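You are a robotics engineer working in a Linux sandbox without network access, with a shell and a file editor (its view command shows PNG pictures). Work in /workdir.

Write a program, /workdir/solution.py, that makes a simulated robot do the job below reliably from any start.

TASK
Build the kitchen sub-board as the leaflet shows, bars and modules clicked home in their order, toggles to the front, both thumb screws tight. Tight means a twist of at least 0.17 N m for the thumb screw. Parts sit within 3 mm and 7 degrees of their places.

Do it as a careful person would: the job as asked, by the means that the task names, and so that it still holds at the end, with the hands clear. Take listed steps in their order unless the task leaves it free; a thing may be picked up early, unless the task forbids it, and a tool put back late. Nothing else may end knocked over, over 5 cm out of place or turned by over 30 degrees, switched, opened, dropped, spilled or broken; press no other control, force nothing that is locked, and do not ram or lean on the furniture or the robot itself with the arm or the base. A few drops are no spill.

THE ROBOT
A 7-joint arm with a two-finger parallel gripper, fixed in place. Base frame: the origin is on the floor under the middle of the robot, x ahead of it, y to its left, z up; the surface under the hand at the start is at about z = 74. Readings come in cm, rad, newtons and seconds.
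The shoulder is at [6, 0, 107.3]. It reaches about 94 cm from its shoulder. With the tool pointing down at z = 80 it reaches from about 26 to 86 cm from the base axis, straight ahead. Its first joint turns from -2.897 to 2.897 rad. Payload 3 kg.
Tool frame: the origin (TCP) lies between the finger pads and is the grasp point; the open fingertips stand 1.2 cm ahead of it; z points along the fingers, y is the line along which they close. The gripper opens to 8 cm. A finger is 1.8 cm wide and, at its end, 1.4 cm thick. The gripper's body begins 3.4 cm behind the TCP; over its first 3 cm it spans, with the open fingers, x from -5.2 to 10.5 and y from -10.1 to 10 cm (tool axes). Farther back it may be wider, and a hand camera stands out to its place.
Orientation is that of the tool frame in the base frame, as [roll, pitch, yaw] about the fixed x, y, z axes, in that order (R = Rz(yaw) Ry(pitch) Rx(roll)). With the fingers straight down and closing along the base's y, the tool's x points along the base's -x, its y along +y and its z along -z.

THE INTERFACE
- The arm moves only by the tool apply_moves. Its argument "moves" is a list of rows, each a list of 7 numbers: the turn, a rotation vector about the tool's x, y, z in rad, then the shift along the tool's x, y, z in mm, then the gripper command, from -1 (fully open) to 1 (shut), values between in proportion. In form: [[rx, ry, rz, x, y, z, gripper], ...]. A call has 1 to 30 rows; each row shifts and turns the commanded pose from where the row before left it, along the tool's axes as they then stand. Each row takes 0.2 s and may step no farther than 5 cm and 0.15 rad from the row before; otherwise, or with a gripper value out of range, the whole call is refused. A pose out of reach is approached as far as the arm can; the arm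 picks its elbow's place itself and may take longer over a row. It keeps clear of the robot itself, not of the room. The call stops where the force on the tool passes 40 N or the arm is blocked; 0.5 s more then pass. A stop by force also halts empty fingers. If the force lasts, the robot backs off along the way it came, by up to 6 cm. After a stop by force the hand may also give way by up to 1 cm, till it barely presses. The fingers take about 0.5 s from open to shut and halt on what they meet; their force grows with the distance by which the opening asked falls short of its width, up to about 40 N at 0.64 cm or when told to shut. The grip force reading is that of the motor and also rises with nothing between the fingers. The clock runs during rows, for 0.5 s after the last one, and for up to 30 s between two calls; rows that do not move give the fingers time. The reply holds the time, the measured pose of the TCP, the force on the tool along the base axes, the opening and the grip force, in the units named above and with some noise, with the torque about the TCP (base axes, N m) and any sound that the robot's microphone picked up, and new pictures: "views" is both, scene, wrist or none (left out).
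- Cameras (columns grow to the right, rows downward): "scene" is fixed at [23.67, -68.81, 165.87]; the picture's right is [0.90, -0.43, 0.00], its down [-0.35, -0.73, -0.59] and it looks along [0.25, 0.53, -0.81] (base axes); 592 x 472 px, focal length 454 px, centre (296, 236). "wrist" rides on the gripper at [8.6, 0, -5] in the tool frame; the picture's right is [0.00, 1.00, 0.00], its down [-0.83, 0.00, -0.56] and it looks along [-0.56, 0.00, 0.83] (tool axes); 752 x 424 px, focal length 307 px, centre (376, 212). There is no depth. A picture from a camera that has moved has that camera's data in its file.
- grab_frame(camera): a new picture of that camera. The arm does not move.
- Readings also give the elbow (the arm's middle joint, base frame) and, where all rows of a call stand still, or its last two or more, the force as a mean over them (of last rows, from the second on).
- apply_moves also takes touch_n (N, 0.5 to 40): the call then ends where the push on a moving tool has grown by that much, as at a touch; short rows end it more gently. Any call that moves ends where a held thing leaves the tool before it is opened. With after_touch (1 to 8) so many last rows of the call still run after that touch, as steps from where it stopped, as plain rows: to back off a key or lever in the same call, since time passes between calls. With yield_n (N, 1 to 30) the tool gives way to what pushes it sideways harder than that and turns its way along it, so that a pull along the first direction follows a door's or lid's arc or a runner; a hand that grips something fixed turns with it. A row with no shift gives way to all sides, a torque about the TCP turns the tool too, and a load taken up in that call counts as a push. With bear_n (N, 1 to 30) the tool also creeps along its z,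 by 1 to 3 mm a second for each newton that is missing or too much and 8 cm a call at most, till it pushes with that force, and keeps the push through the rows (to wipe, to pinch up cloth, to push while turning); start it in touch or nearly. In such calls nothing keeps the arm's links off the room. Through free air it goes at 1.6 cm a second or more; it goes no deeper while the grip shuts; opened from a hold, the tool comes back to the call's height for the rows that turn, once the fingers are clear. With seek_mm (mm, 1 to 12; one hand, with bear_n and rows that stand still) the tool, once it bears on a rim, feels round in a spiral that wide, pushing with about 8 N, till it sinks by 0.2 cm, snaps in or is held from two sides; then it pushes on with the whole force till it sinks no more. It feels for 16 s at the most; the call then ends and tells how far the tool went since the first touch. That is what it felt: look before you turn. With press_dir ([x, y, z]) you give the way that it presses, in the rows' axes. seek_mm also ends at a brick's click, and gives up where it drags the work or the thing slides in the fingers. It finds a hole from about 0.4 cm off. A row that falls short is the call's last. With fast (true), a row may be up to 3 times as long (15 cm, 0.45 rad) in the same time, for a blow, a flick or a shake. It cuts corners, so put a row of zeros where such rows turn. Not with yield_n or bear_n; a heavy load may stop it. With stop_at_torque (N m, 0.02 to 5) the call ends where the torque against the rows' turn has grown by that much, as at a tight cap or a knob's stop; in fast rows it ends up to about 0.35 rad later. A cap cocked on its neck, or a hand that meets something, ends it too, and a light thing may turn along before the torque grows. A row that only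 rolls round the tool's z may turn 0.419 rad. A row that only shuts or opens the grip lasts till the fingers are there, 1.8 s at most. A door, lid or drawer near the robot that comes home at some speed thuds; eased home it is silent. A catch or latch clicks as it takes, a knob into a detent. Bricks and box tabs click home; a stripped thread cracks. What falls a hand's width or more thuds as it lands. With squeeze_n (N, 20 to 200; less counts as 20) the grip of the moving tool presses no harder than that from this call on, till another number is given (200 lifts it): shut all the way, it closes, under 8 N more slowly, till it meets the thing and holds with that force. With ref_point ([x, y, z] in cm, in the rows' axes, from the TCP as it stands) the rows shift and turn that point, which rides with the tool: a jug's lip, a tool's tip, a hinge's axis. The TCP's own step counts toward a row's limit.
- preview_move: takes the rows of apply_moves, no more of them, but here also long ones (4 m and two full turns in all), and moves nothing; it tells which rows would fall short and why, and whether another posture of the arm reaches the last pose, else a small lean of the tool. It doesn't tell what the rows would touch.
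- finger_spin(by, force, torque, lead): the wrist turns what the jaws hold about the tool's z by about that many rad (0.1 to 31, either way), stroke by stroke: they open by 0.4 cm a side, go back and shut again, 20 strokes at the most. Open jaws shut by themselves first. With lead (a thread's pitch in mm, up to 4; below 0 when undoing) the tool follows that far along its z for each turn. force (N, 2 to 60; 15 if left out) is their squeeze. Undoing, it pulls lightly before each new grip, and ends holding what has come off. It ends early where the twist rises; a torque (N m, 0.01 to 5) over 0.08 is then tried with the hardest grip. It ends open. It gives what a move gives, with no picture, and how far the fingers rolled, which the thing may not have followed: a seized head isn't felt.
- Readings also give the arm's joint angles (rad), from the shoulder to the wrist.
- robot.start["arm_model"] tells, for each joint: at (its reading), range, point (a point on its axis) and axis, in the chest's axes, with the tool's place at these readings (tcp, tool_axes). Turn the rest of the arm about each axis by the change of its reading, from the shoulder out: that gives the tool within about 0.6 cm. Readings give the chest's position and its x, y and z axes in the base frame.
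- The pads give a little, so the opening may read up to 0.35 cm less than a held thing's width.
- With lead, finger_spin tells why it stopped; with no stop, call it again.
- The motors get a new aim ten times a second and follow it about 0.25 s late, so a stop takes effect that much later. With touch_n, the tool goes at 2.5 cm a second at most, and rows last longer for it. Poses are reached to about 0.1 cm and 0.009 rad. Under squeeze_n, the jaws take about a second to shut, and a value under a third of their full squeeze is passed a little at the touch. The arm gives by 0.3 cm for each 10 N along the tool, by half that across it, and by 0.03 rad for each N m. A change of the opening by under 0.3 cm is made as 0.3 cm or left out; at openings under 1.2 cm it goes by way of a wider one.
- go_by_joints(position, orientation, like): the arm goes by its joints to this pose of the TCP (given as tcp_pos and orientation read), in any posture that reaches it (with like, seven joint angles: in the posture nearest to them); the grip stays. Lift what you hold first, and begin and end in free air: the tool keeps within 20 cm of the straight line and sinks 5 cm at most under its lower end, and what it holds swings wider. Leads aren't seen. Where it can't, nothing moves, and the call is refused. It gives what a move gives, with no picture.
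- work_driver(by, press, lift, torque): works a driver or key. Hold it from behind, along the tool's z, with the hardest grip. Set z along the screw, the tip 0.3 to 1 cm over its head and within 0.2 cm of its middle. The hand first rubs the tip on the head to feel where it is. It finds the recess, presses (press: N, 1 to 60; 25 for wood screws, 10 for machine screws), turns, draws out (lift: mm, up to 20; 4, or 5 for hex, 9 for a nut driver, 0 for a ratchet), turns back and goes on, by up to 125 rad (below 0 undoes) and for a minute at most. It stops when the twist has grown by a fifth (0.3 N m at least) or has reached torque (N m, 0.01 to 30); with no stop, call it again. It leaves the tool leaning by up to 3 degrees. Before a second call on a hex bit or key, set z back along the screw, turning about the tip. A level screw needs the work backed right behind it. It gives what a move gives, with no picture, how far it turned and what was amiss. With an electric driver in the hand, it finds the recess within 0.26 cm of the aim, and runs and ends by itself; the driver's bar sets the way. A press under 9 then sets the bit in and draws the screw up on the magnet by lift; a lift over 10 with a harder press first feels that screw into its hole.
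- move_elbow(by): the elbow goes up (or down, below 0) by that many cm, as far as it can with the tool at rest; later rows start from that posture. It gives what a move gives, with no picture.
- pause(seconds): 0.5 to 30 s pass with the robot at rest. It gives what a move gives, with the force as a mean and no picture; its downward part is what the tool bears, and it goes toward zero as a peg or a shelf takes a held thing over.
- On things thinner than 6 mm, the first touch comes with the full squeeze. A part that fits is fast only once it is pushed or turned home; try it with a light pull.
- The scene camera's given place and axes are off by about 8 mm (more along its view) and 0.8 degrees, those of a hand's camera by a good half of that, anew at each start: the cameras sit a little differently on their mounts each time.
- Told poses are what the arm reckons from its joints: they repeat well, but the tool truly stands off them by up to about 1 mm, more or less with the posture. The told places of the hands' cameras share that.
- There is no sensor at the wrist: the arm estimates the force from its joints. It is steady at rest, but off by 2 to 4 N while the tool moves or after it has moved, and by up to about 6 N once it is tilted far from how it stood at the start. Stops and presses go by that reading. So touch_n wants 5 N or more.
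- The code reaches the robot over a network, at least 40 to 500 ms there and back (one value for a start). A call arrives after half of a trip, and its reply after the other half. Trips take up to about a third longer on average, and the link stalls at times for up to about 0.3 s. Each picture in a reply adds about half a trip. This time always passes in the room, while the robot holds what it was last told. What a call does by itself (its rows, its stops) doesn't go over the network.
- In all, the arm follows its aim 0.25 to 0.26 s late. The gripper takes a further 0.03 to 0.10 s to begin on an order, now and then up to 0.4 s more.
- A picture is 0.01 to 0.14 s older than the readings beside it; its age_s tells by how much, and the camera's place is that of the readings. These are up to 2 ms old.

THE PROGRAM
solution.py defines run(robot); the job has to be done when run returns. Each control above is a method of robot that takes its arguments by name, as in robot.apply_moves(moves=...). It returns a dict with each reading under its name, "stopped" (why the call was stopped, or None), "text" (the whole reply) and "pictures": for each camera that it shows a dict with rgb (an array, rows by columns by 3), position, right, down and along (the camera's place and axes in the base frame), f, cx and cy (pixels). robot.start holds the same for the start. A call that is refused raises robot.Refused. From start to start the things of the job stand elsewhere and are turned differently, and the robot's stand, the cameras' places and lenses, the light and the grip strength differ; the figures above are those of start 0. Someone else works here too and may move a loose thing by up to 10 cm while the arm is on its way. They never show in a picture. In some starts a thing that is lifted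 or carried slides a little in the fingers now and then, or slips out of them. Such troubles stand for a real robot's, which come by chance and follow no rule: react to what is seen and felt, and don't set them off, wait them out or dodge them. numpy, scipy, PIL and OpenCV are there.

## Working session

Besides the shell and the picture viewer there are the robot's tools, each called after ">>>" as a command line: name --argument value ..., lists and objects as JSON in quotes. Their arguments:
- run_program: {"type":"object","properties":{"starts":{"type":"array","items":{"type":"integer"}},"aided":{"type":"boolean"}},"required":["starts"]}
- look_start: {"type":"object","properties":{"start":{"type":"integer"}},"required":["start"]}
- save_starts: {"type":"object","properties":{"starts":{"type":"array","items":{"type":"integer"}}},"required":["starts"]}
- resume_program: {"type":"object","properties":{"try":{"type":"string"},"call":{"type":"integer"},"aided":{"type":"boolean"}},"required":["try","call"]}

Start 0 reads:
time_s: 0.0
tcp_pos: [39.56, 2.91, 107.39]
orientation: [3.141, 0.0, -3.141]
wrist_force: [0.0, 0.0, 0.0]
moment: [0.0, 0.0, 0.0]
grip_width: 8.0
finger_force: 0.1
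joint angles: [0.152, -0.677, -0.059, 2.69, -0.042, 1.129, 0.124]
elbow: [-7.19, -2.51, 137.1]
chest position: [0.01, 0.0, 107.31]
chest axes: [[1.0, 0.0, 0.0], [0.0, 1.0, 0.0], [0.0, 0.0, 1.0]]
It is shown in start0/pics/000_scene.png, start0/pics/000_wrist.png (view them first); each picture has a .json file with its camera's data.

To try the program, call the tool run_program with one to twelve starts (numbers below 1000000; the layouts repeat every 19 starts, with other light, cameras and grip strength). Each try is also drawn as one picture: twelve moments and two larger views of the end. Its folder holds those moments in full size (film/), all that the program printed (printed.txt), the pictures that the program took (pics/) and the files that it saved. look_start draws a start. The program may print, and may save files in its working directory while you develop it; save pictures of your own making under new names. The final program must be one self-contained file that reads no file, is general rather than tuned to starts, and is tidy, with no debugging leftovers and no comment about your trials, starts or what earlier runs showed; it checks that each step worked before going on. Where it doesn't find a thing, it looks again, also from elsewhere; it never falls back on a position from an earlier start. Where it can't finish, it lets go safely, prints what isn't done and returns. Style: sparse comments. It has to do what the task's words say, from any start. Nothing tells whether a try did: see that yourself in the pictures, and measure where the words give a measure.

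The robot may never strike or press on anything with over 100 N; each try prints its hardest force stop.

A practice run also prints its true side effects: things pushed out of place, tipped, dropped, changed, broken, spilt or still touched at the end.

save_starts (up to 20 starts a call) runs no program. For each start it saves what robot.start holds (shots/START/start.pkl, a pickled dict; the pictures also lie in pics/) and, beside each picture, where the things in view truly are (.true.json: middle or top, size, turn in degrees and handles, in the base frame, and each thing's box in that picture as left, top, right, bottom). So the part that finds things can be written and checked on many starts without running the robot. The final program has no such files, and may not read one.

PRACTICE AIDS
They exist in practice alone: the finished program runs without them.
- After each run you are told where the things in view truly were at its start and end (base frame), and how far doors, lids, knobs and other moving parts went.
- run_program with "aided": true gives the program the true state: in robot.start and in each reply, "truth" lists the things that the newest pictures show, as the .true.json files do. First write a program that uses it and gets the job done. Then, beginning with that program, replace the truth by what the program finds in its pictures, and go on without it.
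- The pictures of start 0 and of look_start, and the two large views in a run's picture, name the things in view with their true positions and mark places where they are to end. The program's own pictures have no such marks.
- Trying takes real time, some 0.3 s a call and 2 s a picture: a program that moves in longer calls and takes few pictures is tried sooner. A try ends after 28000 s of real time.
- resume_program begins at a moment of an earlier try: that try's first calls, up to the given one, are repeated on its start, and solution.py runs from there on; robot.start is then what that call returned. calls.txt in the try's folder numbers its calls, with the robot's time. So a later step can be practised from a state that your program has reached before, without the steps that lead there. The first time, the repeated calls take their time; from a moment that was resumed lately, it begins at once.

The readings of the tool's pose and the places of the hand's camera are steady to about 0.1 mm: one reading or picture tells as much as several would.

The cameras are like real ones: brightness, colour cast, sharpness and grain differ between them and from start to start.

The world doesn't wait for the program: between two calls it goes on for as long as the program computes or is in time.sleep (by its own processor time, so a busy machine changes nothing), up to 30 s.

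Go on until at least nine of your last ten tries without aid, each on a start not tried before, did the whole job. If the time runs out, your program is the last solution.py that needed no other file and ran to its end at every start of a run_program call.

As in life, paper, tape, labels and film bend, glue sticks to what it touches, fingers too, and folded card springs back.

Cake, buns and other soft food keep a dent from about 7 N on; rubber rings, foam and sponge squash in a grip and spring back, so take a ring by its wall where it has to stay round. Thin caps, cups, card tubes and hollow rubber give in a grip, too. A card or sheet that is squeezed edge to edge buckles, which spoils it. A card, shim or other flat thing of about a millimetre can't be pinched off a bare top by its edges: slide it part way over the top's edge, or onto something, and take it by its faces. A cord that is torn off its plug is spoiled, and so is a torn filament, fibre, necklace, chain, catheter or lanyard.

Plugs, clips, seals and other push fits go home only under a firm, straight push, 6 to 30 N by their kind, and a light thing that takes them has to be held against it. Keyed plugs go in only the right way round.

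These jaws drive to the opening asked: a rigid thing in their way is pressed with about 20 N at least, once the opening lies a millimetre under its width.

```bash
cd /workdir; ls -laR . | head -50; cat start0/pics/*.json; nproc; free -g; python3 -c "import cv2, scipy, numpy; print(cv2.__version__, scipy.__version__, numpy.__version__)"
```

```text
.:
total 16
drwxr-xr-x  4 agent agent 4096 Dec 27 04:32 .
drwxr-xr-x 22 root  root  4096 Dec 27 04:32 ..
drwxr-xr-x  2 agent agent 4096 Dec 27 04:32 pics
drwxr-xr-x  3 agent agent 4096 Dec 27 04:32 start0

./pics:
total 8
drwxr-xr-x 2 agent agent 4096 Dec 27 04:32 .
drwxr-xr-x 4 agent agent 4096 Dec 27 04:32 ..

./start0:
total 12
drwxr-xr-x 3 agent agent 4096 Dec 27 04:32 .
drwxr-xr-x 4 agent agent 4096 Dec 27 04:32 ..
drwxr-xr-x 2 agent agent 4096 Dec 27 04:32 pics

./start0/pics:
total 940
drwxr-xr-x 2 agent agent   4096 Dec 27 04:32 .
drwxr-xr-x 3 agent agent   4096 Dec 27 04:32 ..
-rw-r--r-- 1 agent agent    194 Jan  1  1970 000_scene.json
-rw-r--r-- 1 agent agent 500284 Jan  1  1970 000_scene.png
-rw-r--r-- 1 agent agent    193 Jan  1  1970 000_wrist.json
-rw-r--r-- 1 agent agent 442060 Jan  1  1970 000_wrist.png
{"position": [23.67, -68.81, 165.87], "right": [0.9042, -0.427, 0.0], "down": [-0.3459, -0.7325, -0.5864], "along": [0.2504, 0.5302, -0.81], "f": 453.9, "cx": 296.0, "cy": 236.0, "age_s": 0.083}{"position": [30.91, 2.85, 112.45], "right": [0.0007, 1.0, 0.0003], "down": [0.8274, -0.0008, 0.5616], "along": [0.5616, -0.0002, -0.8274], "f": 307.0, "cx": 376.0, "cy": 212.0, "age_s": 0.044}2
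               total        used        free      shared  buff/cache   available
Mem:               3           0           3           0           0           3
Swap:              0           0           0
4.12.0 1.16.1 2.3.5
```

View /workdir/start0/pics/000_scene.png

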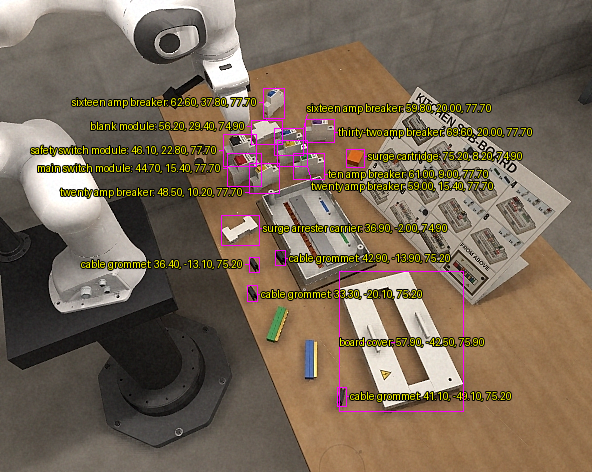

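View /workdir/start0/pics/000_wrist.png

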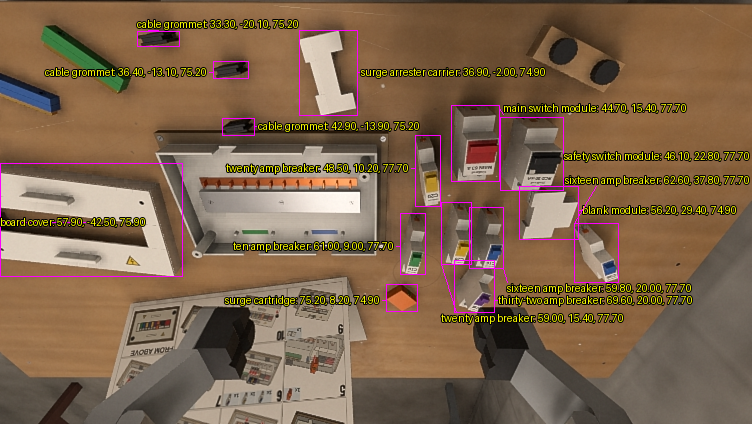

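>>> save_starts --starts '[0,1,2,3,4,5,6,7,8,9,10,11,12,13,14,15,16,17,18]'

```text
shots/0: start.pkl, pics/000_scene.true.json, pics/000_wrist.true.json
shots/1: start.pkl, pics/000_scene.true.json, pics/000_wrist.true.json
shots/2: start.pkl, pics/000_scene.true.json, pics/000_wrist.true.json
shots/3: start.pkl, pics/000_scene.true.json, pics/000_wrist.true.json
shots/4: start.pkl, pics/000_scene.true.json, pics/000_wrist.true.json
shots/5: start.pkl, pics/000_scene.true.json, pics/000_wrist.true.json
shots/6: start.pkl, pics/000_scene.true.json, pics/000_wrist.true.json
shots/7: start.pkl, pics/000_scene.true.json, pics/000_wrist.true.json
shots/8: start.pkl, pics/000_scene.true.json, pics/000_wrist.true.json
shots/9: start.pkl, pics/000_scene.true.json, pics/000_wrist.true.json
shots/10: start.pkl, pics/000_scene.true.json, pics/000_wrist.true.json
shots/11: start.pkl, pics/000_scene.true.json, pics/000_wrist.true.json
shots/12: start.pkl, pics/000_scene.true.json, pics/000_wrist.true.json
shots/13: start.pkl, pics/000_scene.true.json, pics/000_wrist.true.json
shots/14: start.pkl, pics/000_scene.true.json, pics/000_wrist.true.json
shots/15: start.pkl, pics/000_scene.true.json, pics/000_wrist.true.json
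shots/16: start.pkl, pics/000_scene.true.json, pics/000_wrist.true.json
shots/17: start.pkl, pics/000_scene.true.json, pics/000_wrist.true.json
shots/18: start.pkl, pics/000_scene.true.json, pics/000_wrist.true.json
```

```bash
cd /workdir; ls -R shots/0; cat shots/0/pics/000_scene.true.json; echo; cat shots/0/pics/000_wrist.true.json; python3 -c "
import pickle
d=pickle.load(open('shots/0/start.pkl','rb'))
for k,v in d.items():
    if k!='pictures': print(k,v)
"
```

```text
shots/0:
pics
start.pkl

shots/0/pics:
000_scene.json
000_scene.png
000_scene.true.json
000_wrist.json
000_wrist.png
000_wrist.true.json
{"time_s": 0.0, "things": [{"name": "cable grommet", "centre": [42.9, -13.9, 75.2], "size": [2.9, 1.0, 2.5], "yaw": 99.0, "tilt": 0, "foot_top_z": [74.0, 76.5], "box": [275, 250, 285, 265]}, {"name": "cable grommet", "centre": [36.4, -13.1, 75.2], "size": [2.9, 1.0, 2.5], "yaw": 98.0, "tilt": 0, "foot_top_z": [74.0, 76.5], "box": [249, 257, 259, 272]}, {"name": "cable grommet", "centre": [41.1, -49.1, 75.2], "size": [2.9, 1.0, 2.5], "yaw": -131.0, "tilt": 0, "foot_top_z": [74.0, 76.5], "box": [337, 387, 346, 406]}, {"name": "cable grommet", "centre": [33.3, -20.1, 75.2], "size": [2.9, 1.0, 2.5], "yaw": 97.0, "tilt": 0, "foot_top_z": [74.0, 76.5], "box": [247, 285, 257, 301]}, {"name": "board cover", "centre": [57.9, -42.5, 75.9], "size": [27.0, 16.6, 3.9], "yaw": -99.0, "tilt": 0, "foot_top_z": [74.0, 77.9], "box": [339, 271, 463, 411]}, {"name": "ten amp breaker", "centre": [61.0, 9.0, 77.7], "size": [1.8, 8.2, 7.4], "yaw": -98.0, "tilt": 0, "foot_top_z": [74.0, 81.4], "box": [293, 153, 324, 179]}, {"name": "twenty amp breaker", "centre": [59.0, 15.4, 77.7], "size": [1.8, 8.2, 7.4], "yaw": -95.0, "tilt": 0, "foot_top_z": [74.0, 81.4], "box": [277, 140, 307, 166]},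 {"name": "sixteen amp breaker", "centre": [59.8, 20.0, 77.7], "size": [1.8, 8.2, 7.4], "yaw": -93.0, "tilt": 0, "foot_top_z": [74.0, 81.4], "box": [274, 128, 303, 155]}, {"name": "thirty-two amp breaker", "centre": [69.6, 20.0, 77.7], "size": [1.8, 8.2, 7.4], "yaw": -111.0, "tilt": 0, "foot_top_z": [74.0, 81.4], "box": [305, 119, 334, 142]}, {"name": "blank module", "centre": [56.2, 29.4, 74.9], "size": [1.8, 8.2, 6.6], "yaw": 93.0, "tilt": 90, "foot_top_z": [74.0, 75.8], "box": [251, 120, 282, 144]}, {"name": "sixteen amp breaker", "centre": [62.6, 37.8, 77.7], "size": [1.8, 8.2, 7.4], "yaw": -59.0, "tilt": 0, "foot_top_z": [74.0, 81.4], "box": [263, 88, 284, 118]}, {"name": "twenty amp breaker", "centre": [48.5, 10.2, 77.7], "size": [1.8, 8.2, 7.4], "yaw": -79.0, "tilt": 0, "foot_top_z": [74.0, 81.4], "box": [249, 163, 279, 193]}, {"name": "main switch module", "centre": [44.7, 15.4, 77.7], "size": [3.6, 8.2, 7.4], "yaw": -87.0, "tilt": 0, "foot_top_z": [74.0, 81.4], "box": [227, 153, 261, 186]}, {"name": "safety switch module", "centre": [46.1, 22.8, 77.7], "size": [3.6, 8.2, 7.4], "yaw": -89.0, "tilt": 0, "foot_top_z": [74.0, 81.4], "box": [223, 134, 256, 166]}, {"name": "surge arrester carrier", "centre": [36.9, -2.0, 74.9], "size": [1.8, 8.2, 4.4], "yaw": 95.0, "tilt": 90, "foot_top_z": [74.0, 75.8], "box": [221, 215, 259, 245]}, {"name": "surge cartridge", "centre": [75.2, 8.2, 74.9], "size": [1.7, 4.5, 3.6], "yaw": -48.0, "tilt": 90, "foot_top_z": [74.0, 75.7], "box": [346, 149, 364, 167]}]}
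{"time_s": 0.0, "things": [{"name": "cable grommet", "centre": [42.9, -13.9, 75.2], "size": [2.9, 1.0, 2.5], "yaw": 99.0, "tilt": 0, "foot_top_z": [74.0, 76.5], "box": [222, 118, 254, 135]}, {"name": "cable grommet", "centre": [36.4, -13.1, 75.2], "size": [2.9, 1.0, 2.5], "yaw": 98.0, "tilt": 0, "foot_top_z": [74.0, 76.5], "box": [213, 61, 248, 78]}, {"name": "cable grommet", "centre": [41.1, -49.1, 75.2], "size": [2.9, 1.0, 2.5], "yaw": -131.0, "tilt": 0, "foot_top_z": [74.0, 76.5]}, {"name": "cable grommet", "centre": [33.3, -20.1, 75.2], "size": [2.9, 1.0, 2.5], "yaw": 97.0, "tilt": 0, "foot_top_z": [74.0, 76.5], "box": [137, 31, 179, 46]}, {"name": "board cover", "centre": [57.9, -42.5, 75.9], "size": [27.0, 16.6, 3.9], "yaw": -99.0, "tilt": 0, "foot_top_z": [74.0, 77.9], "box": [0, 163, 182, 276]}, {"name": "ten amp breaker", "centre": [61.0, 9.0, 77.7], "size": [1.8, 8.2, 7.4], "yaw": -98.0, "tilt": 0, "foot_top_z": [74.0, 81.4], "box": [400, 213, 425, 274]}, {"name": "twenty amp breaker", "centre": [59.0, 15.4, 77.7], "size": [1.8, 8.2, 7.4], "yaw": -95.0, "tilt": 0, "foot_top_z": [74.0, 81.4], "box": [441, 202, 471, 264]}, {"name": "sixteen amp breaker", "centre": [59.8, 20.0, 77.7], "size": [1.8, 8.2, 7.4], "yaw": -93.0, "tilt": 0, "foot_top_z": [74.0, 81.4], "box": [469, 207, 503, 268]}, {"name": "thirty-two amp breaker", "centre": [69.6, 20.0, 77.7], "size": [1.8, 8.2, 7.4], "yaw": -111.0, "tilt": 0, "foot_top_z": [74.0, 81.4], "box": [454, 260, 494, 312]}, {"name": "blank module", "centre": [56.2, 29.4, 74.9], "size": [1.8, 8.2, 6.6], "yaw": 93.0, "tilt": 90, "foot_top_z": [74.0, 75.8], "box": [519, 186, 578, 239]}, {"name": "sixteen amp breaker", "centre": [62.6, 37.8, 77.7], "size": [1.8, 8.2, 7.4], "yaw": -59.0, "tilt": 0, "foot_top_z": [74.0, 81.4], "box":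 [574, 223, 618, 282]}, {"name": "twenty amp breaker", "centre": [48.5, 10.2, 77.7], "size": [1.8, 8.2, 7.4], "yaw": -79.0, "tilt": 0, "foot_top_z": [74.0, 81.4], "box": [415, 135, 440, 206]}, {"name": "main switch module", "centre": [44.7, 15.4, 77.7], "size": [3.6, 8.2, 7.4], "yaw": -87.0, "tilt": 0, "foot_top_z": [74.0, 81.4], "box": [451, 105, 499, 181]}, {"name": "safety switch module", "centre": [46.1, 22.8, 77.7], "size": [3.6, 8.2, 7.4], "yaw": -89.0, "tilt": 0, "foot_top_z": [74.0, 81.4], "box": [500, 117, 563, 190]}, {"name": "surge arrester carrier", "centre": [36.9, -2.0, 74.9], "size": [1.8, 8.2, 4.4], "yaw": 95.0, "tilt": 90, "foot_top_z": [74.0, 75.8], "box": [299, 30, 357, 115]}, {"name": "surge cartridge", "centre": [75.2, 8.2, 74.9], "size": [1.7, 4.5, 3.6], "yaw": -48.0, "tilt": 90, "foot_top_z": [74.0, 75.7], "box": [386, 284, 417, 311]}]}stopped None
text time_s: 0.0
tcp_pos: [39.56, 2.91, 107.39]
orientation: [3.141, 0.0, -3.141]
wrist_force: [0.0, 0.0, 0.0]
moment: [0.0, 0.0, 0.0]
grip_width: 8.0
finger_force: 0.1
joint angles: [0.152, -0.677, -0.059, 2.69, -0.042, 1.129, 0.124]
elbow: [-7.19, -2.51, 137.1]
chest position: [0.01, 0.0, 107.31]
chest axes: [[1.0, 0.0, 0.0], [0.0, 1.0, 0.0], [0.0, 0.0, 1.0]]
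time_s 0.0
tcp_pos [39.56, 2.91, 107.39]
orientation [3.141, 0.0, -3.141]
wrist_force [0.0, 0.0, 0.0]
moment [0.0, 0.0, 0.0]
grip_width 8.0
finger_force 0.1
joint angles [0.152, -0.677, -0.059, 2.69, -0.042, 1.129, 0.124]
elbow [-7.19, -2.51, 137.1]
chest position [0.01, 0.0, 107.31]
chest axes [[1.0, 0.0, 0.0], [0.0, 1.0, 0.0], [0.0, 0.0, 1.0]]
arm_model {'at': [0.15184, -0.67771, -0.05986, 2.69008, -0.04171, 1.12905, 0.12322], 'range': [[-2.86234, 2.86234], [-1.72788, 1.72788], [-2.86234, 2.86234], [0.10472, 3.03687], [-2.86234, 2.86234], [-0.57596, 3.12414], [-3.64774, 2.07694]], 'point': [[6.0, 0.0, 0.0], [6.0, 0.0, 0.0], [-13.59, -3.0, 24.62], [-7.17, -2.52, 29.78], [30.82, 1.84, 20.8], [30.82, 1.84, 20.8], [39.55, 2.92, 10.1]], 'axis': [[0.0, 0.0, 1.0], [-0.1513, 0.9885, 0.0], [-0.6198, -0.0949, 0.779], [-0.105, 0.9938, 0.0375], [0.897, 0.1109, -0.4278], [-0.1228, 0.9924, -0.0001], [-0.0003, -0.0002, -1.0]], 'slides': [False, False, False, False, False, False, False], 'tcp': [39.55, 2.91, 0.1], 'tool_axes': [[-1.0, 0.0002, 0.0003], [0.0002, 1.0, -0.0002], [-0.0003, -0.0002, -1.0]]}
```

```bash
cd /workdir; mkdir -p v; python3 -c "
import cv2
for n in ['scene','wrist']:
    im=cv2.imread('shots/0/pics/000_%s.png'%n)
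    cv2.imwrite('v/%s0.png'%n, cv2.resize(im,None,fx=2.5,fy=2.5,interpolation=cv2.INTER_CUBIC))
"
```

```text
(no output)
```

View /workdir/v/scene0.png

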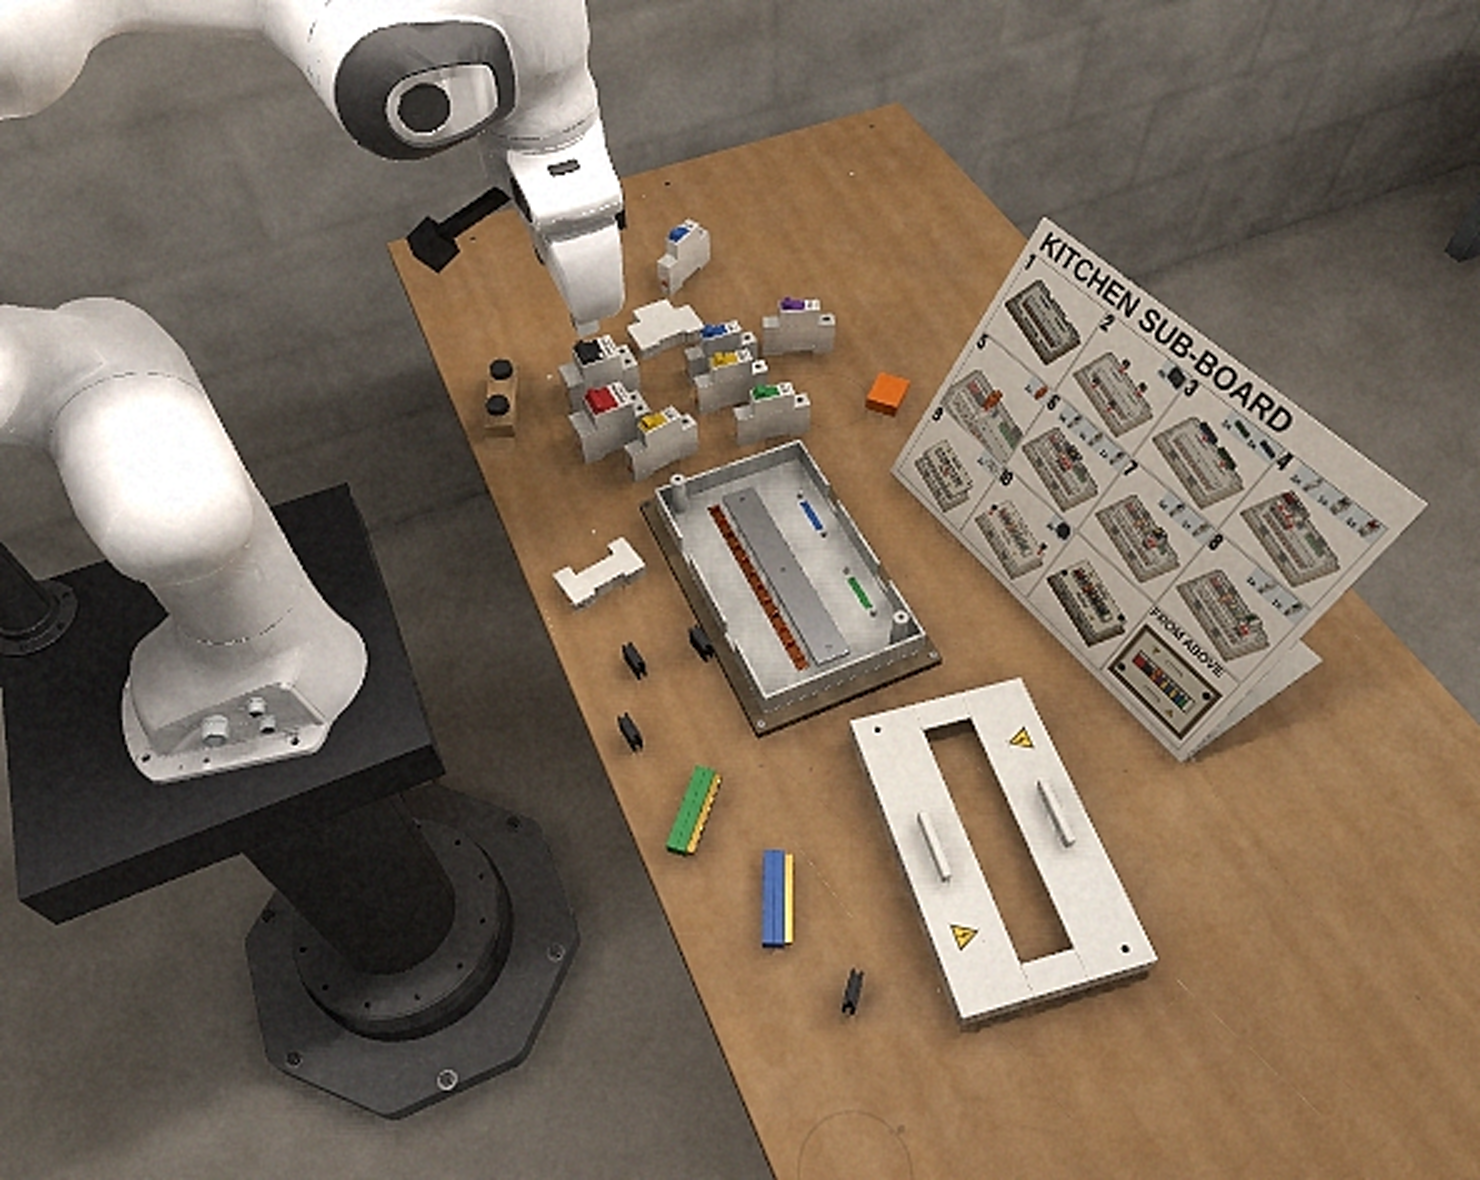

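View /workdir/v/wrist0.png

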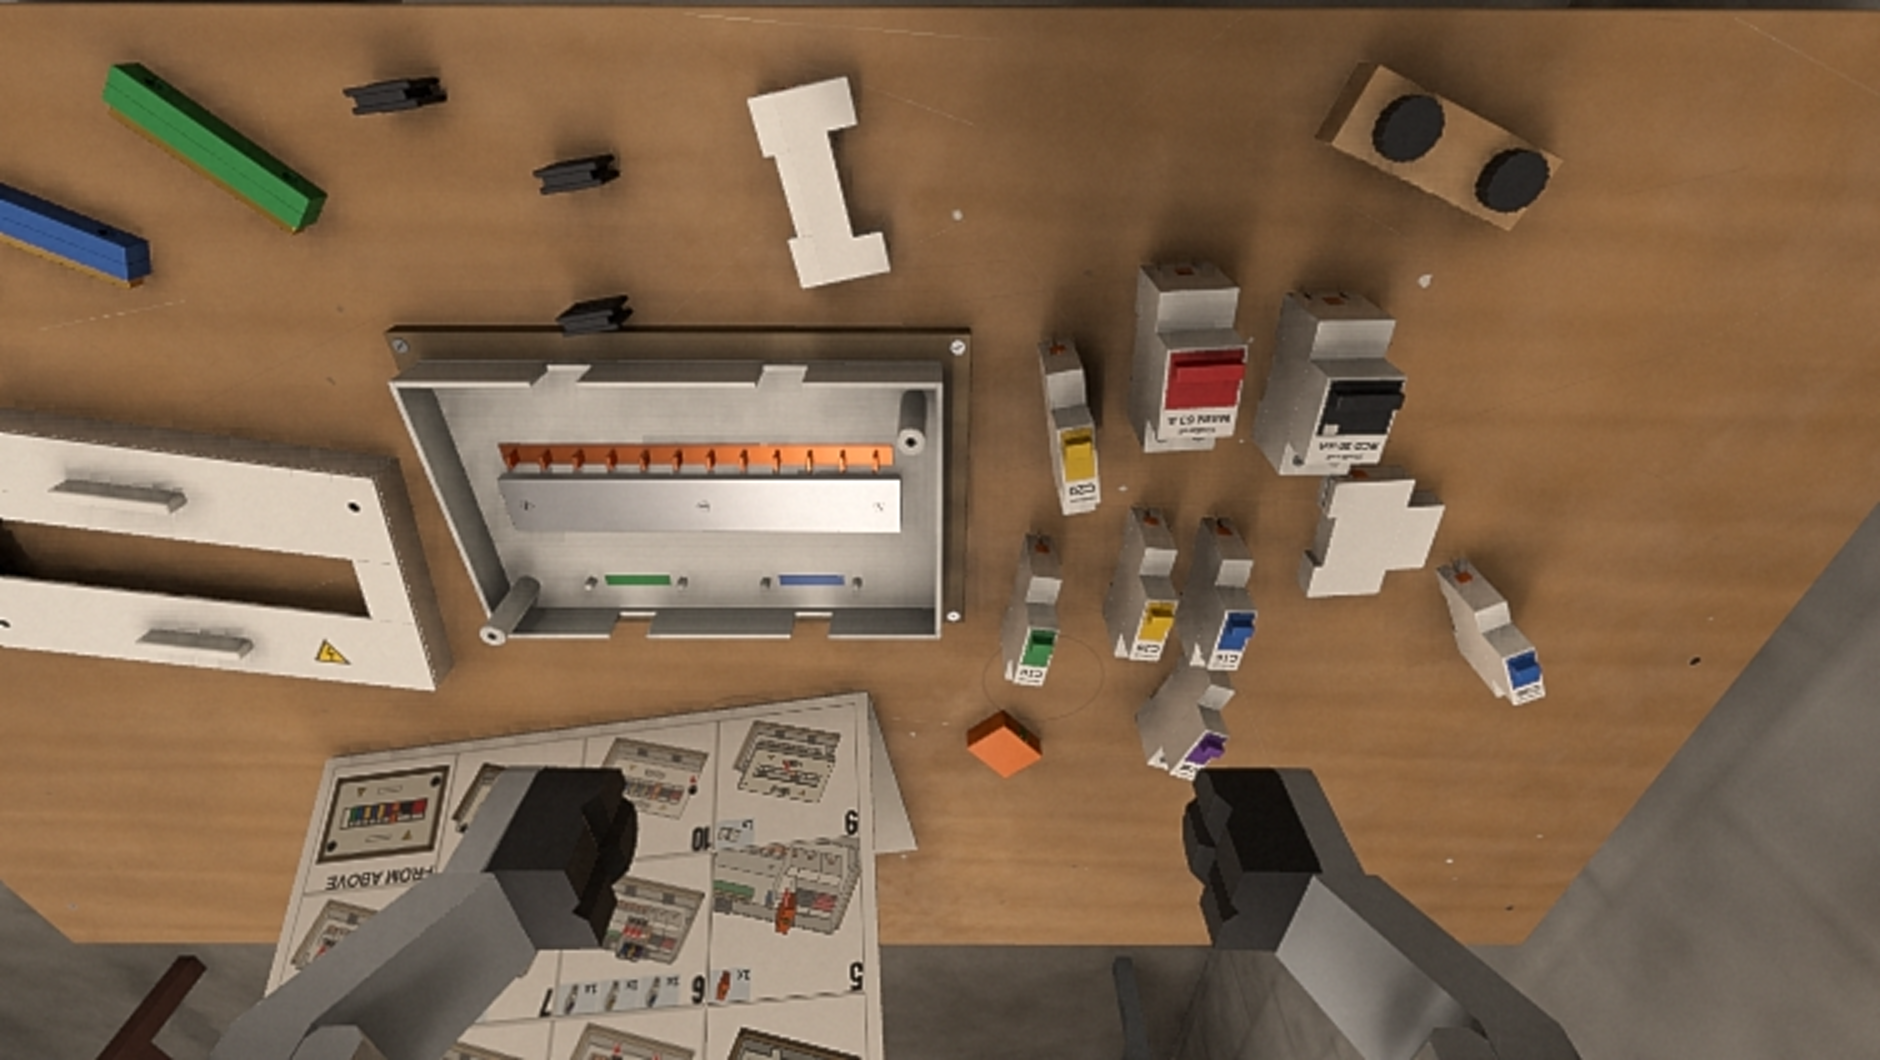

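```bash
cd /workdir; python3 -c "
import cv2, numpy as np
for k in range(0,19,4):
    ims=[cv2.imread('shots/%d/pics/000_wrist.png'%i) if i<19 else np.zeros((424,752,3),np.uint8) for i in range(k,k+4)]
    cv2.imwrite('v/w%d.png'%k, cv2.resize(np.vstack([np.hstack(ims[:2]),np.hstack(ims[2:])]),None,fx=1.3,fy=1.3,interpolation=cv2.INTER_CUBIC))
for k in range(0,19,6):
    ims=[cv2.imread('shots/%d/pics/000_scene.png'%i) if i<19 else np.zeros((472,592,3),np.uint8) for i in range(k,k+6)]
    cv2.imwrite('v/s%d.png'%k, np.vstack([np.hstack(ims[:3]),np.hstack(ims[3:])]))
"
python3 -c "
import json
for i in range(19):
    t=json.load(open('shots/%d/pics/000_scene.true.json'%i))['things']
    print(i,len(t))
    print('   ','; '.join('%s %s y%d t%d'%(x['name'].replace(' amp breaker','').replace(' module','').replace('cable ','').replace('surge ','').replace('arrester ',''),','.join('%.0f'%c for c in x['centre'][:2])+',%.1f'%x['centre'][2],x['yaw'],x['tilt']) for x in t))
"
```

```text
0 16
    grommet 43,-14,75.2 y99 t0; grommet 36,-13,75.2 y98 t0; grommet 41,-49,75.2 y-131 t0; grommet 33,-20,75.2 y97 t0; board cover 58,-42,75.9 y-99 t0; ten 61,9,77.7 y-98 t0; twenty 59,15,77.7 y-95 t0; sixteen 60,20,77.7 y-93 t0; thirty-two 70,20,77.7 y-111 t0; blank 56,29,74.9 y93 t90; sixteen 63,38,77.7 y-59 t0; twenty 48,10,77.7 y-79 t0; main switch 45,15,77.7 y-87 t0; safety switch 46,23,77.7 y-89 t0; carrier 37,-2,74.9 y95 t90; cartridge 75,8,74.9 y-48 t90
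1 16
    grommet 34,24,75.2 y-37 t0; grommet 48,7,75.2 y110 t0; grommet 30,27,75.2 y-1 t0; grommet 61,-0,75.2 y-163 t0; board cover 76,17,75.9 y50 t0; ten 38,64,77.7 y-76 t0; twenty 26,62,77.7 y-53 t0; sixteen 35,69,77.7 y-52 t0; thirty-two 29,76,77.7 y-64 t0; blank 18,76,77.3 y-68 t0; sixteen 12,80,77.7 y-37 t0; twenty 17,47,77.7 y-40 t0; main switch 17,54,77.7 y-44 t0; safety switch 14,62,75.8 y-41 t90; carrier -3,64,74.9 y124 t90; cartridge 28,34,74.9 y45 t90
2 16
    grommet 70,13,75.2 y-171 t0; grommet 75,0,75.2 y165 t0; grommet 34,34,75.2 y17 t0; grommet 63,48,75.2 y-13 t0; board cover 82,28,75.9 y45 t0; ten 41,60,77.7 y-44 t0; twenty 36,62,77.7 y-46 t0; sixteen 34,66,77.7 y-56 t0; thirty-two 33,73,77.7 y-26 t0; blank 26,77,77.3 y-45 t0; sixteen 20,76,77.7 y-37 t0; twenty 33,52,77.7 y-37 t0; main switch 21,57,77.7 y-45 t0; safety switch 18,65,77.7 y-64 t0; carrier 9,75,74.9 y99 t90; cartridge 26,45,74.9 y-165 t90
3 16
    grommet 38,13,75.2 y134 t0; grommet 63,3,75.2 y-180 t0; grommet 68,-7,75.2 y-23 t0; grommet 51,0,75.2 y40 t0; board cover 79,20,75.9 y-39 t0; ten 36,56,77.7 y-52 t0; twenty 28,55,77.7 y-50 t0; sixteen 28,62,77.7 y-51 t0; thirty-two 19,66,77.7 y-24 t0; blank 31,76,74.9 y79 t90; sixteen 17,78,77.7 y-40 t0; twenty 22,43,77.7 y-48 t0; main switch 20,49,77.7 y-54 t0; safety switch 11,56,75.8 y86 t90; carrier 3,69,74.9 y2 t90; cartridge 12,41,74.9 y-29 t90
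4 16
    grommet 66,5,75.2 y81 t0; grommet 52,10,75.2 y-173 t0; grommet 38,31,75.2 y-96 t0; grommet 73,3,75.2 y133 t0; board cover 80,17,75.9 y136 t0; ten 40,58,77.7 y-52 t0; twenty 36,63,77.7 y-38 t0; sixteen 33,66,77.7 y-37 t0; thirty-two 28,70,77.7 y-35 t0; blank 29,80,77.3 y-32 t0; sixteen 15,78,77.7 y-77 t0; twenty 29,51,77.7 y-47 t0; main switch 28,56,77.7 y-40 t0; safety switch 18,61,77.7 y-53 t0; carrier 26,41,74.9 y38 t90; cartridge 46,72,74.9 y-29 t90
5 16
    grommet 50,-1,75.2 y17 t0; grommet 31,26,75.2 y159 t0; grommet 31,16,75.2 y-116 t0; grommet 50,25,75.2 y-129 t0; board cover 72,24,75.9 y148 t0; ten 27,62,77.7 y-54 t0; twenty 18,60,77.7 y-42 t0; sixteen 10,62,77.7 y-13 t0; thirty-two 24,69,77.7 y-61 t0; blank 14,74,74.9 y-60 t90; sixteen 7,82,77.7 y-54 t0; twenty 16,51,77.7 y-46 t0; main switch 11,40,77.7 y-44 t0; safety switch 6,45,77.7 y-53 t0; carrier -10,69,74.9 y-21 t90; cartridge 20,31,74.9 y-3 t90
6 16
    grommet 36,22,75.2 y-160 t0; grommet 66,7,75.2 y62 t0; grommet 58,1,75.2 y70 t0; grommet 63,-4,75.2 y-117 t0; board cover 76,23,75.9 y-60 t0; ten 36,54,77.7 y-45 t0; twenty 34,60,77.7 y-60 t0; sixteen 30,65,77.7 y-44 t0; thirty-two 32,75,77.7 y-50 t0; blank 24,67,77.3 y-50 t0; sixteen 15,73,77.7 y-77 t0; twenty 27,48,77.7 y-45 t0; main switch 23,56,77.7 y-49 t0; safety switch 18,59,77.7 y-53 t0; carrier 25,36,74.9 y-112 t90; cartridge 17,44,74.9 y-179 t90
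7 16
    grommet 27,26,75.2 y-145 t0; grommet 50,1,75.2 y107 t0; grommet 32,18,75.2 y-157 t0; grommet 59,-3,75.2 y173 t0; board cover 73,11,75.9 y139 t0; ten 29,57,77.7 y-66 t0; twenty 41,59,77.7 y-47 t0; sixteen 21,61,77.7 y-37 t0; thirty-two 36,66,77.7 y-30 t0; blank 19,70,74.9 y-119 t90; sixteen 5,67,77.7 y-22 t0; twenty 19,47,77.7 y-37 t0; main switch 14,52,77.7 y-65 t0; safety switch 10,61,77.7 y-73 t0; carrier 16,36,74.9 y-165 t90; cartridge 8,44,74.9 y-105 t90
8 16
    grommet 62,3,75.2 y-38 t0; grommet 40,8,75.2 y-132 t0; grommet 34,20,75.2 y-12 t0; grommet 57,2,75.2 y59 t0; board cover 76,15,75.9 y85 t0; ten 42,56,77.7 y-17 t0; twenty 30,59,77.7 y-46 t0; sixteen 31,66,77.7 y-40 t0; thirty-two 22,63,77.7 y-45 t0; blank 22,72,77.3 y-74 t0; sixteen 16,76,77.7 y-15 t0; twenty 21,40,77.7 y-38 t0; main switch 21,49,75.8 y-23 t90; safety switch 14,56,77.7 y-29 t0; carrier -2,70,74.9 y-130 t90; cartridge 24,27,74.9 y62 t90
9 16
    grommet 40,29,75.2 y-139 t0; grommet 55,14,75.2 y125 t0; grommet 62,14,75.2 y-78 t0; grommet 65,35,75.2 y50 t0; board cover 82,28,75.9 y-38 t0; ten 44,65,77.7 y-37 t0; twenty 40,67,77.7 y-49 t0; sixteen 38,70,77.7 y-40 t0; thirty-two 33,74,77.7 y-48 t0; blank 32,80,77.3 y-41 t0; sixteen 29,84,77.7 y-32 t0; twenty 36,54,77.7 y-51 t0; main switch 32,60,77.7 y-48 t0; safety switch 23,66,77.7 y-16 t0; carrier 31,44,74.9 y-111 t90; cartridge 13,80,74.9 y32 t90
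10 16
    grommet 55,7,75.2 y89 t0; grommet 61,10,75.2 y16 t0; grommet 38,17,75.2 y-91 t0; grommet 62,-5,75.2 y129 t0; board cover 66,25,75.9 y-47 t0; ten 36,62,77.7 y-61 t0; twenty 28,63,77.7 y-58 t0; sixteen 18,55,77.7 y-70 t0; thirty-two 33,75,77.7 y-68 t0; blank 24,83,74.9 y79 t90; sixteen 16,75,77.7 y-18 t0; twenty 27,53,77.7 y-46 t0; main switch 19,41,77.7 y-79 t0; safety switch 10,64,77.7 y-32 t0; carrier -4,61,74.9 y33 t90; cartridge 4,70,74.9 y90 t90
11 16
    grommet 38,26,75.2 y128 t0; grommet 59,7,75.2 y-139 t0; grommet 25,38,75.2 y-38 t0; grommet 68,11,75.2 y125 t0; board cover 80,31,75.9 y23 t0; ten 35,62,77.7 y-37 t0; twenty 39,71,77.7 y-49 t0; sixteen 32,72,77.7 y-32 t0; thirty-two 31,80,77.7 y-58 t0; blank 23,81,77.3 y-49 t0; sixteen 18,82,77.7 y-45 t0; twenty 25,50,77.7 y-12 t0; main switch 23,58,77.7 y-47 t0; safety switch 18,64,77.7 y-39 t0; carrier 10,75,74.9 y-111 t90; cartridge -0,64,74.9 y-32 t90
12 16
    grommet 58,17,75.2 y-167 t0; grommet 60,24,75.2 y-37 t0; grommet 66,17,75.2 y-2 t0; grommet 78,14,75.2 y-2 t0; board cover 84,39,75.9 y-59 t0; ten 40,66,77.7 y-55 t0; twenty 36,72,77.7 y-55 t0; sixteen 36,79,77.7 y-45 t0; thirty-two 32,81,77.7 y-38 t0; blank 26,81,77.3 y-46 t0; sixteen 22,84,77.7 y-58 t0; twenty 32,42,77.7 y-17 t0; main switch 27,47,77.7 y-39 t0; safety switch 18,72,77.7 y-6 t0; carrier 8,83,74.9 y18 t90; cartridge 18,52,74.9 y72 t90
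13 16
    grommet 42,-11,75.2 y-147 t0; grommet 47,-17,75.2 y78 t0; grommet 34,1,75.2 y-95 t0; grommet 36,-41,75.2 y-108 t0; board cover 71,-29,75.9 y-9 t0; ten 62,18,77.7 y-86 t0; twenty 57,25,77.7 y-97 t0; sixteen 57,29,77.7 y-88 t0; thirty-two 56,39,77.7 y-77 t0; blank 71,37,74.9 y-87 t90; sixteen 71,45,77.7 y-82 t0; twenty 49,19,77.7 y-92 t0; main switch 41,25,77.7 y-89 t0; safety switch 45,35,77.7 y-95 t0; carrier 38,52,74.9 y-1 t90; cartridge 46,46,74.9 y124 t90
14 16
    grommet 43,-6,75.2 y27 t0; grommet 45,-38,75.2 y-93 t0; grommet 39,-18,75.2 y-18 t0; grommet 39,-11,75.2 y96 t0; board cover 65,-36,75.9 y-96 t0; ten 75,21,77.7 y-57 t0; twenty 65,25,77.7 y-73 t0; sixteen 76,28,77.7 y-120 t0; thirty-two 77,38,77.7 y-123 t0; blank 65,38,74.9 y-107 t90; sixteen 79,48,77.7 y-62 t0; twenty 50,25,77.7 y-81 t0; main switch 51,32,75.8 y-95 t90; safety switch 54,41,77.7 y-92 t0; carrier 64,57,74.9 y-104 t90; cartridge 52,48,74.9 y0 t90
15 16
    grommet 42,25,75.2 y-97 t0; grommet 51,16,75.2 y-108 t0; grommet 61,6,75.2 y12 t0; grommet 68,2,75.2 y-55 t0; board cover 77,16,75.9 y128 t0; ten 54,59,77.7 y-25 t0; twenty 30,54,77.7 y-51 t0; sixteen 49,65,77.7 y-55 t0; thirty-two 43,65,77.7 y-46 t0; blank 21,74,74.9 y71 t90; sixteen 35,64,77.7 y-60 t0; twenty 39,54,77.7 y-43 t0; main switch 29,40,77.7 y-48 t0; safety switch 25,57,77.7 y-38 t0; carrier 16,61,74.9 y-135 t90; cartridge 29,67,74.9 y-44 t90
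16 16
    grommet 40,23,75.2 y-107 t0; grommet 65,43,75.2 y-2 t0; grommet 58,21,75.2 y42 t0; grommet 63,4,75.2 y41 t0; board cover 84,25,75.9 y42 t0; ten 35,55,77.7 y-33 t0; twenty 36,64,77.7 y-39 t0; sixteen 28,62,77.7 y-42 t0; thirty-two 34,76,77.7 y-28 t0; blank 26,77,77.3 y-13 t0; sixteen 18,78,77.7 y-43 t0; twenty 25,42,77.7 y-35 t0; main switch 24,52,77.7 y-41 t0; safety switch 14,63,75.8 y-110 t90; carrier 44,62,74.9 y-59 t90; cartridge 31,32,74.9 y21 t90
17 16
    grommet 70,-3,75.2 y-135 t0; grommet 49,8,75.2 y56 t0; grommet 61,36,75.2 y120 t0; grommet 65,3,75.2 y-91 t0; board cover 76,16,75.9 y132 t0; ten 31,52,77.7 y-51 t0; twenty 38,60,77.7 y-26 t0; sixteen 25,53,77.7 y-30 t0; thirty-two 32,65,77.7 y-72 t0; blank 22,69,77.3 y-73 t0; sixteen 11,72,77.7 y-72 t0; twenty 23,30,77.7 y-32 t0; main switch 13,42,77.7 y-52 t0; safety switch 10,54,77.7 y-72 t0; carrier 2,67,74.9 y116 t90; cartridge 52,50,74.9 y-147 t90
18 16
    grommet 38,19,75.2 y-122 t0; grommet 61,-1,75.2 y40 t0; grommet 36,12,75.2 y147 t0; grommet 40,7,75.2 y-77 t0; board cover 73,8,75.9 y130 t0; ten 40,50,77.7 y-60 t0; twenty 35,54,77.7 y-39 t0; sixteen 31,56,77.7 y-51 t0; thirty-two 22,58,77.7 y-48 t0; blank 37,71,74.9 y89 t90; sixteen 21,74,77.7 y-63 t0; twenty 23,38,77.7 y-85 t0; main switch 21,48,77.7 y-62 t0; safety switch 12,52,77.7 y-17 t0; carrier 20,28,74.9 y-126 t90; cartridge 10,72,74.9 y7 t90
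```

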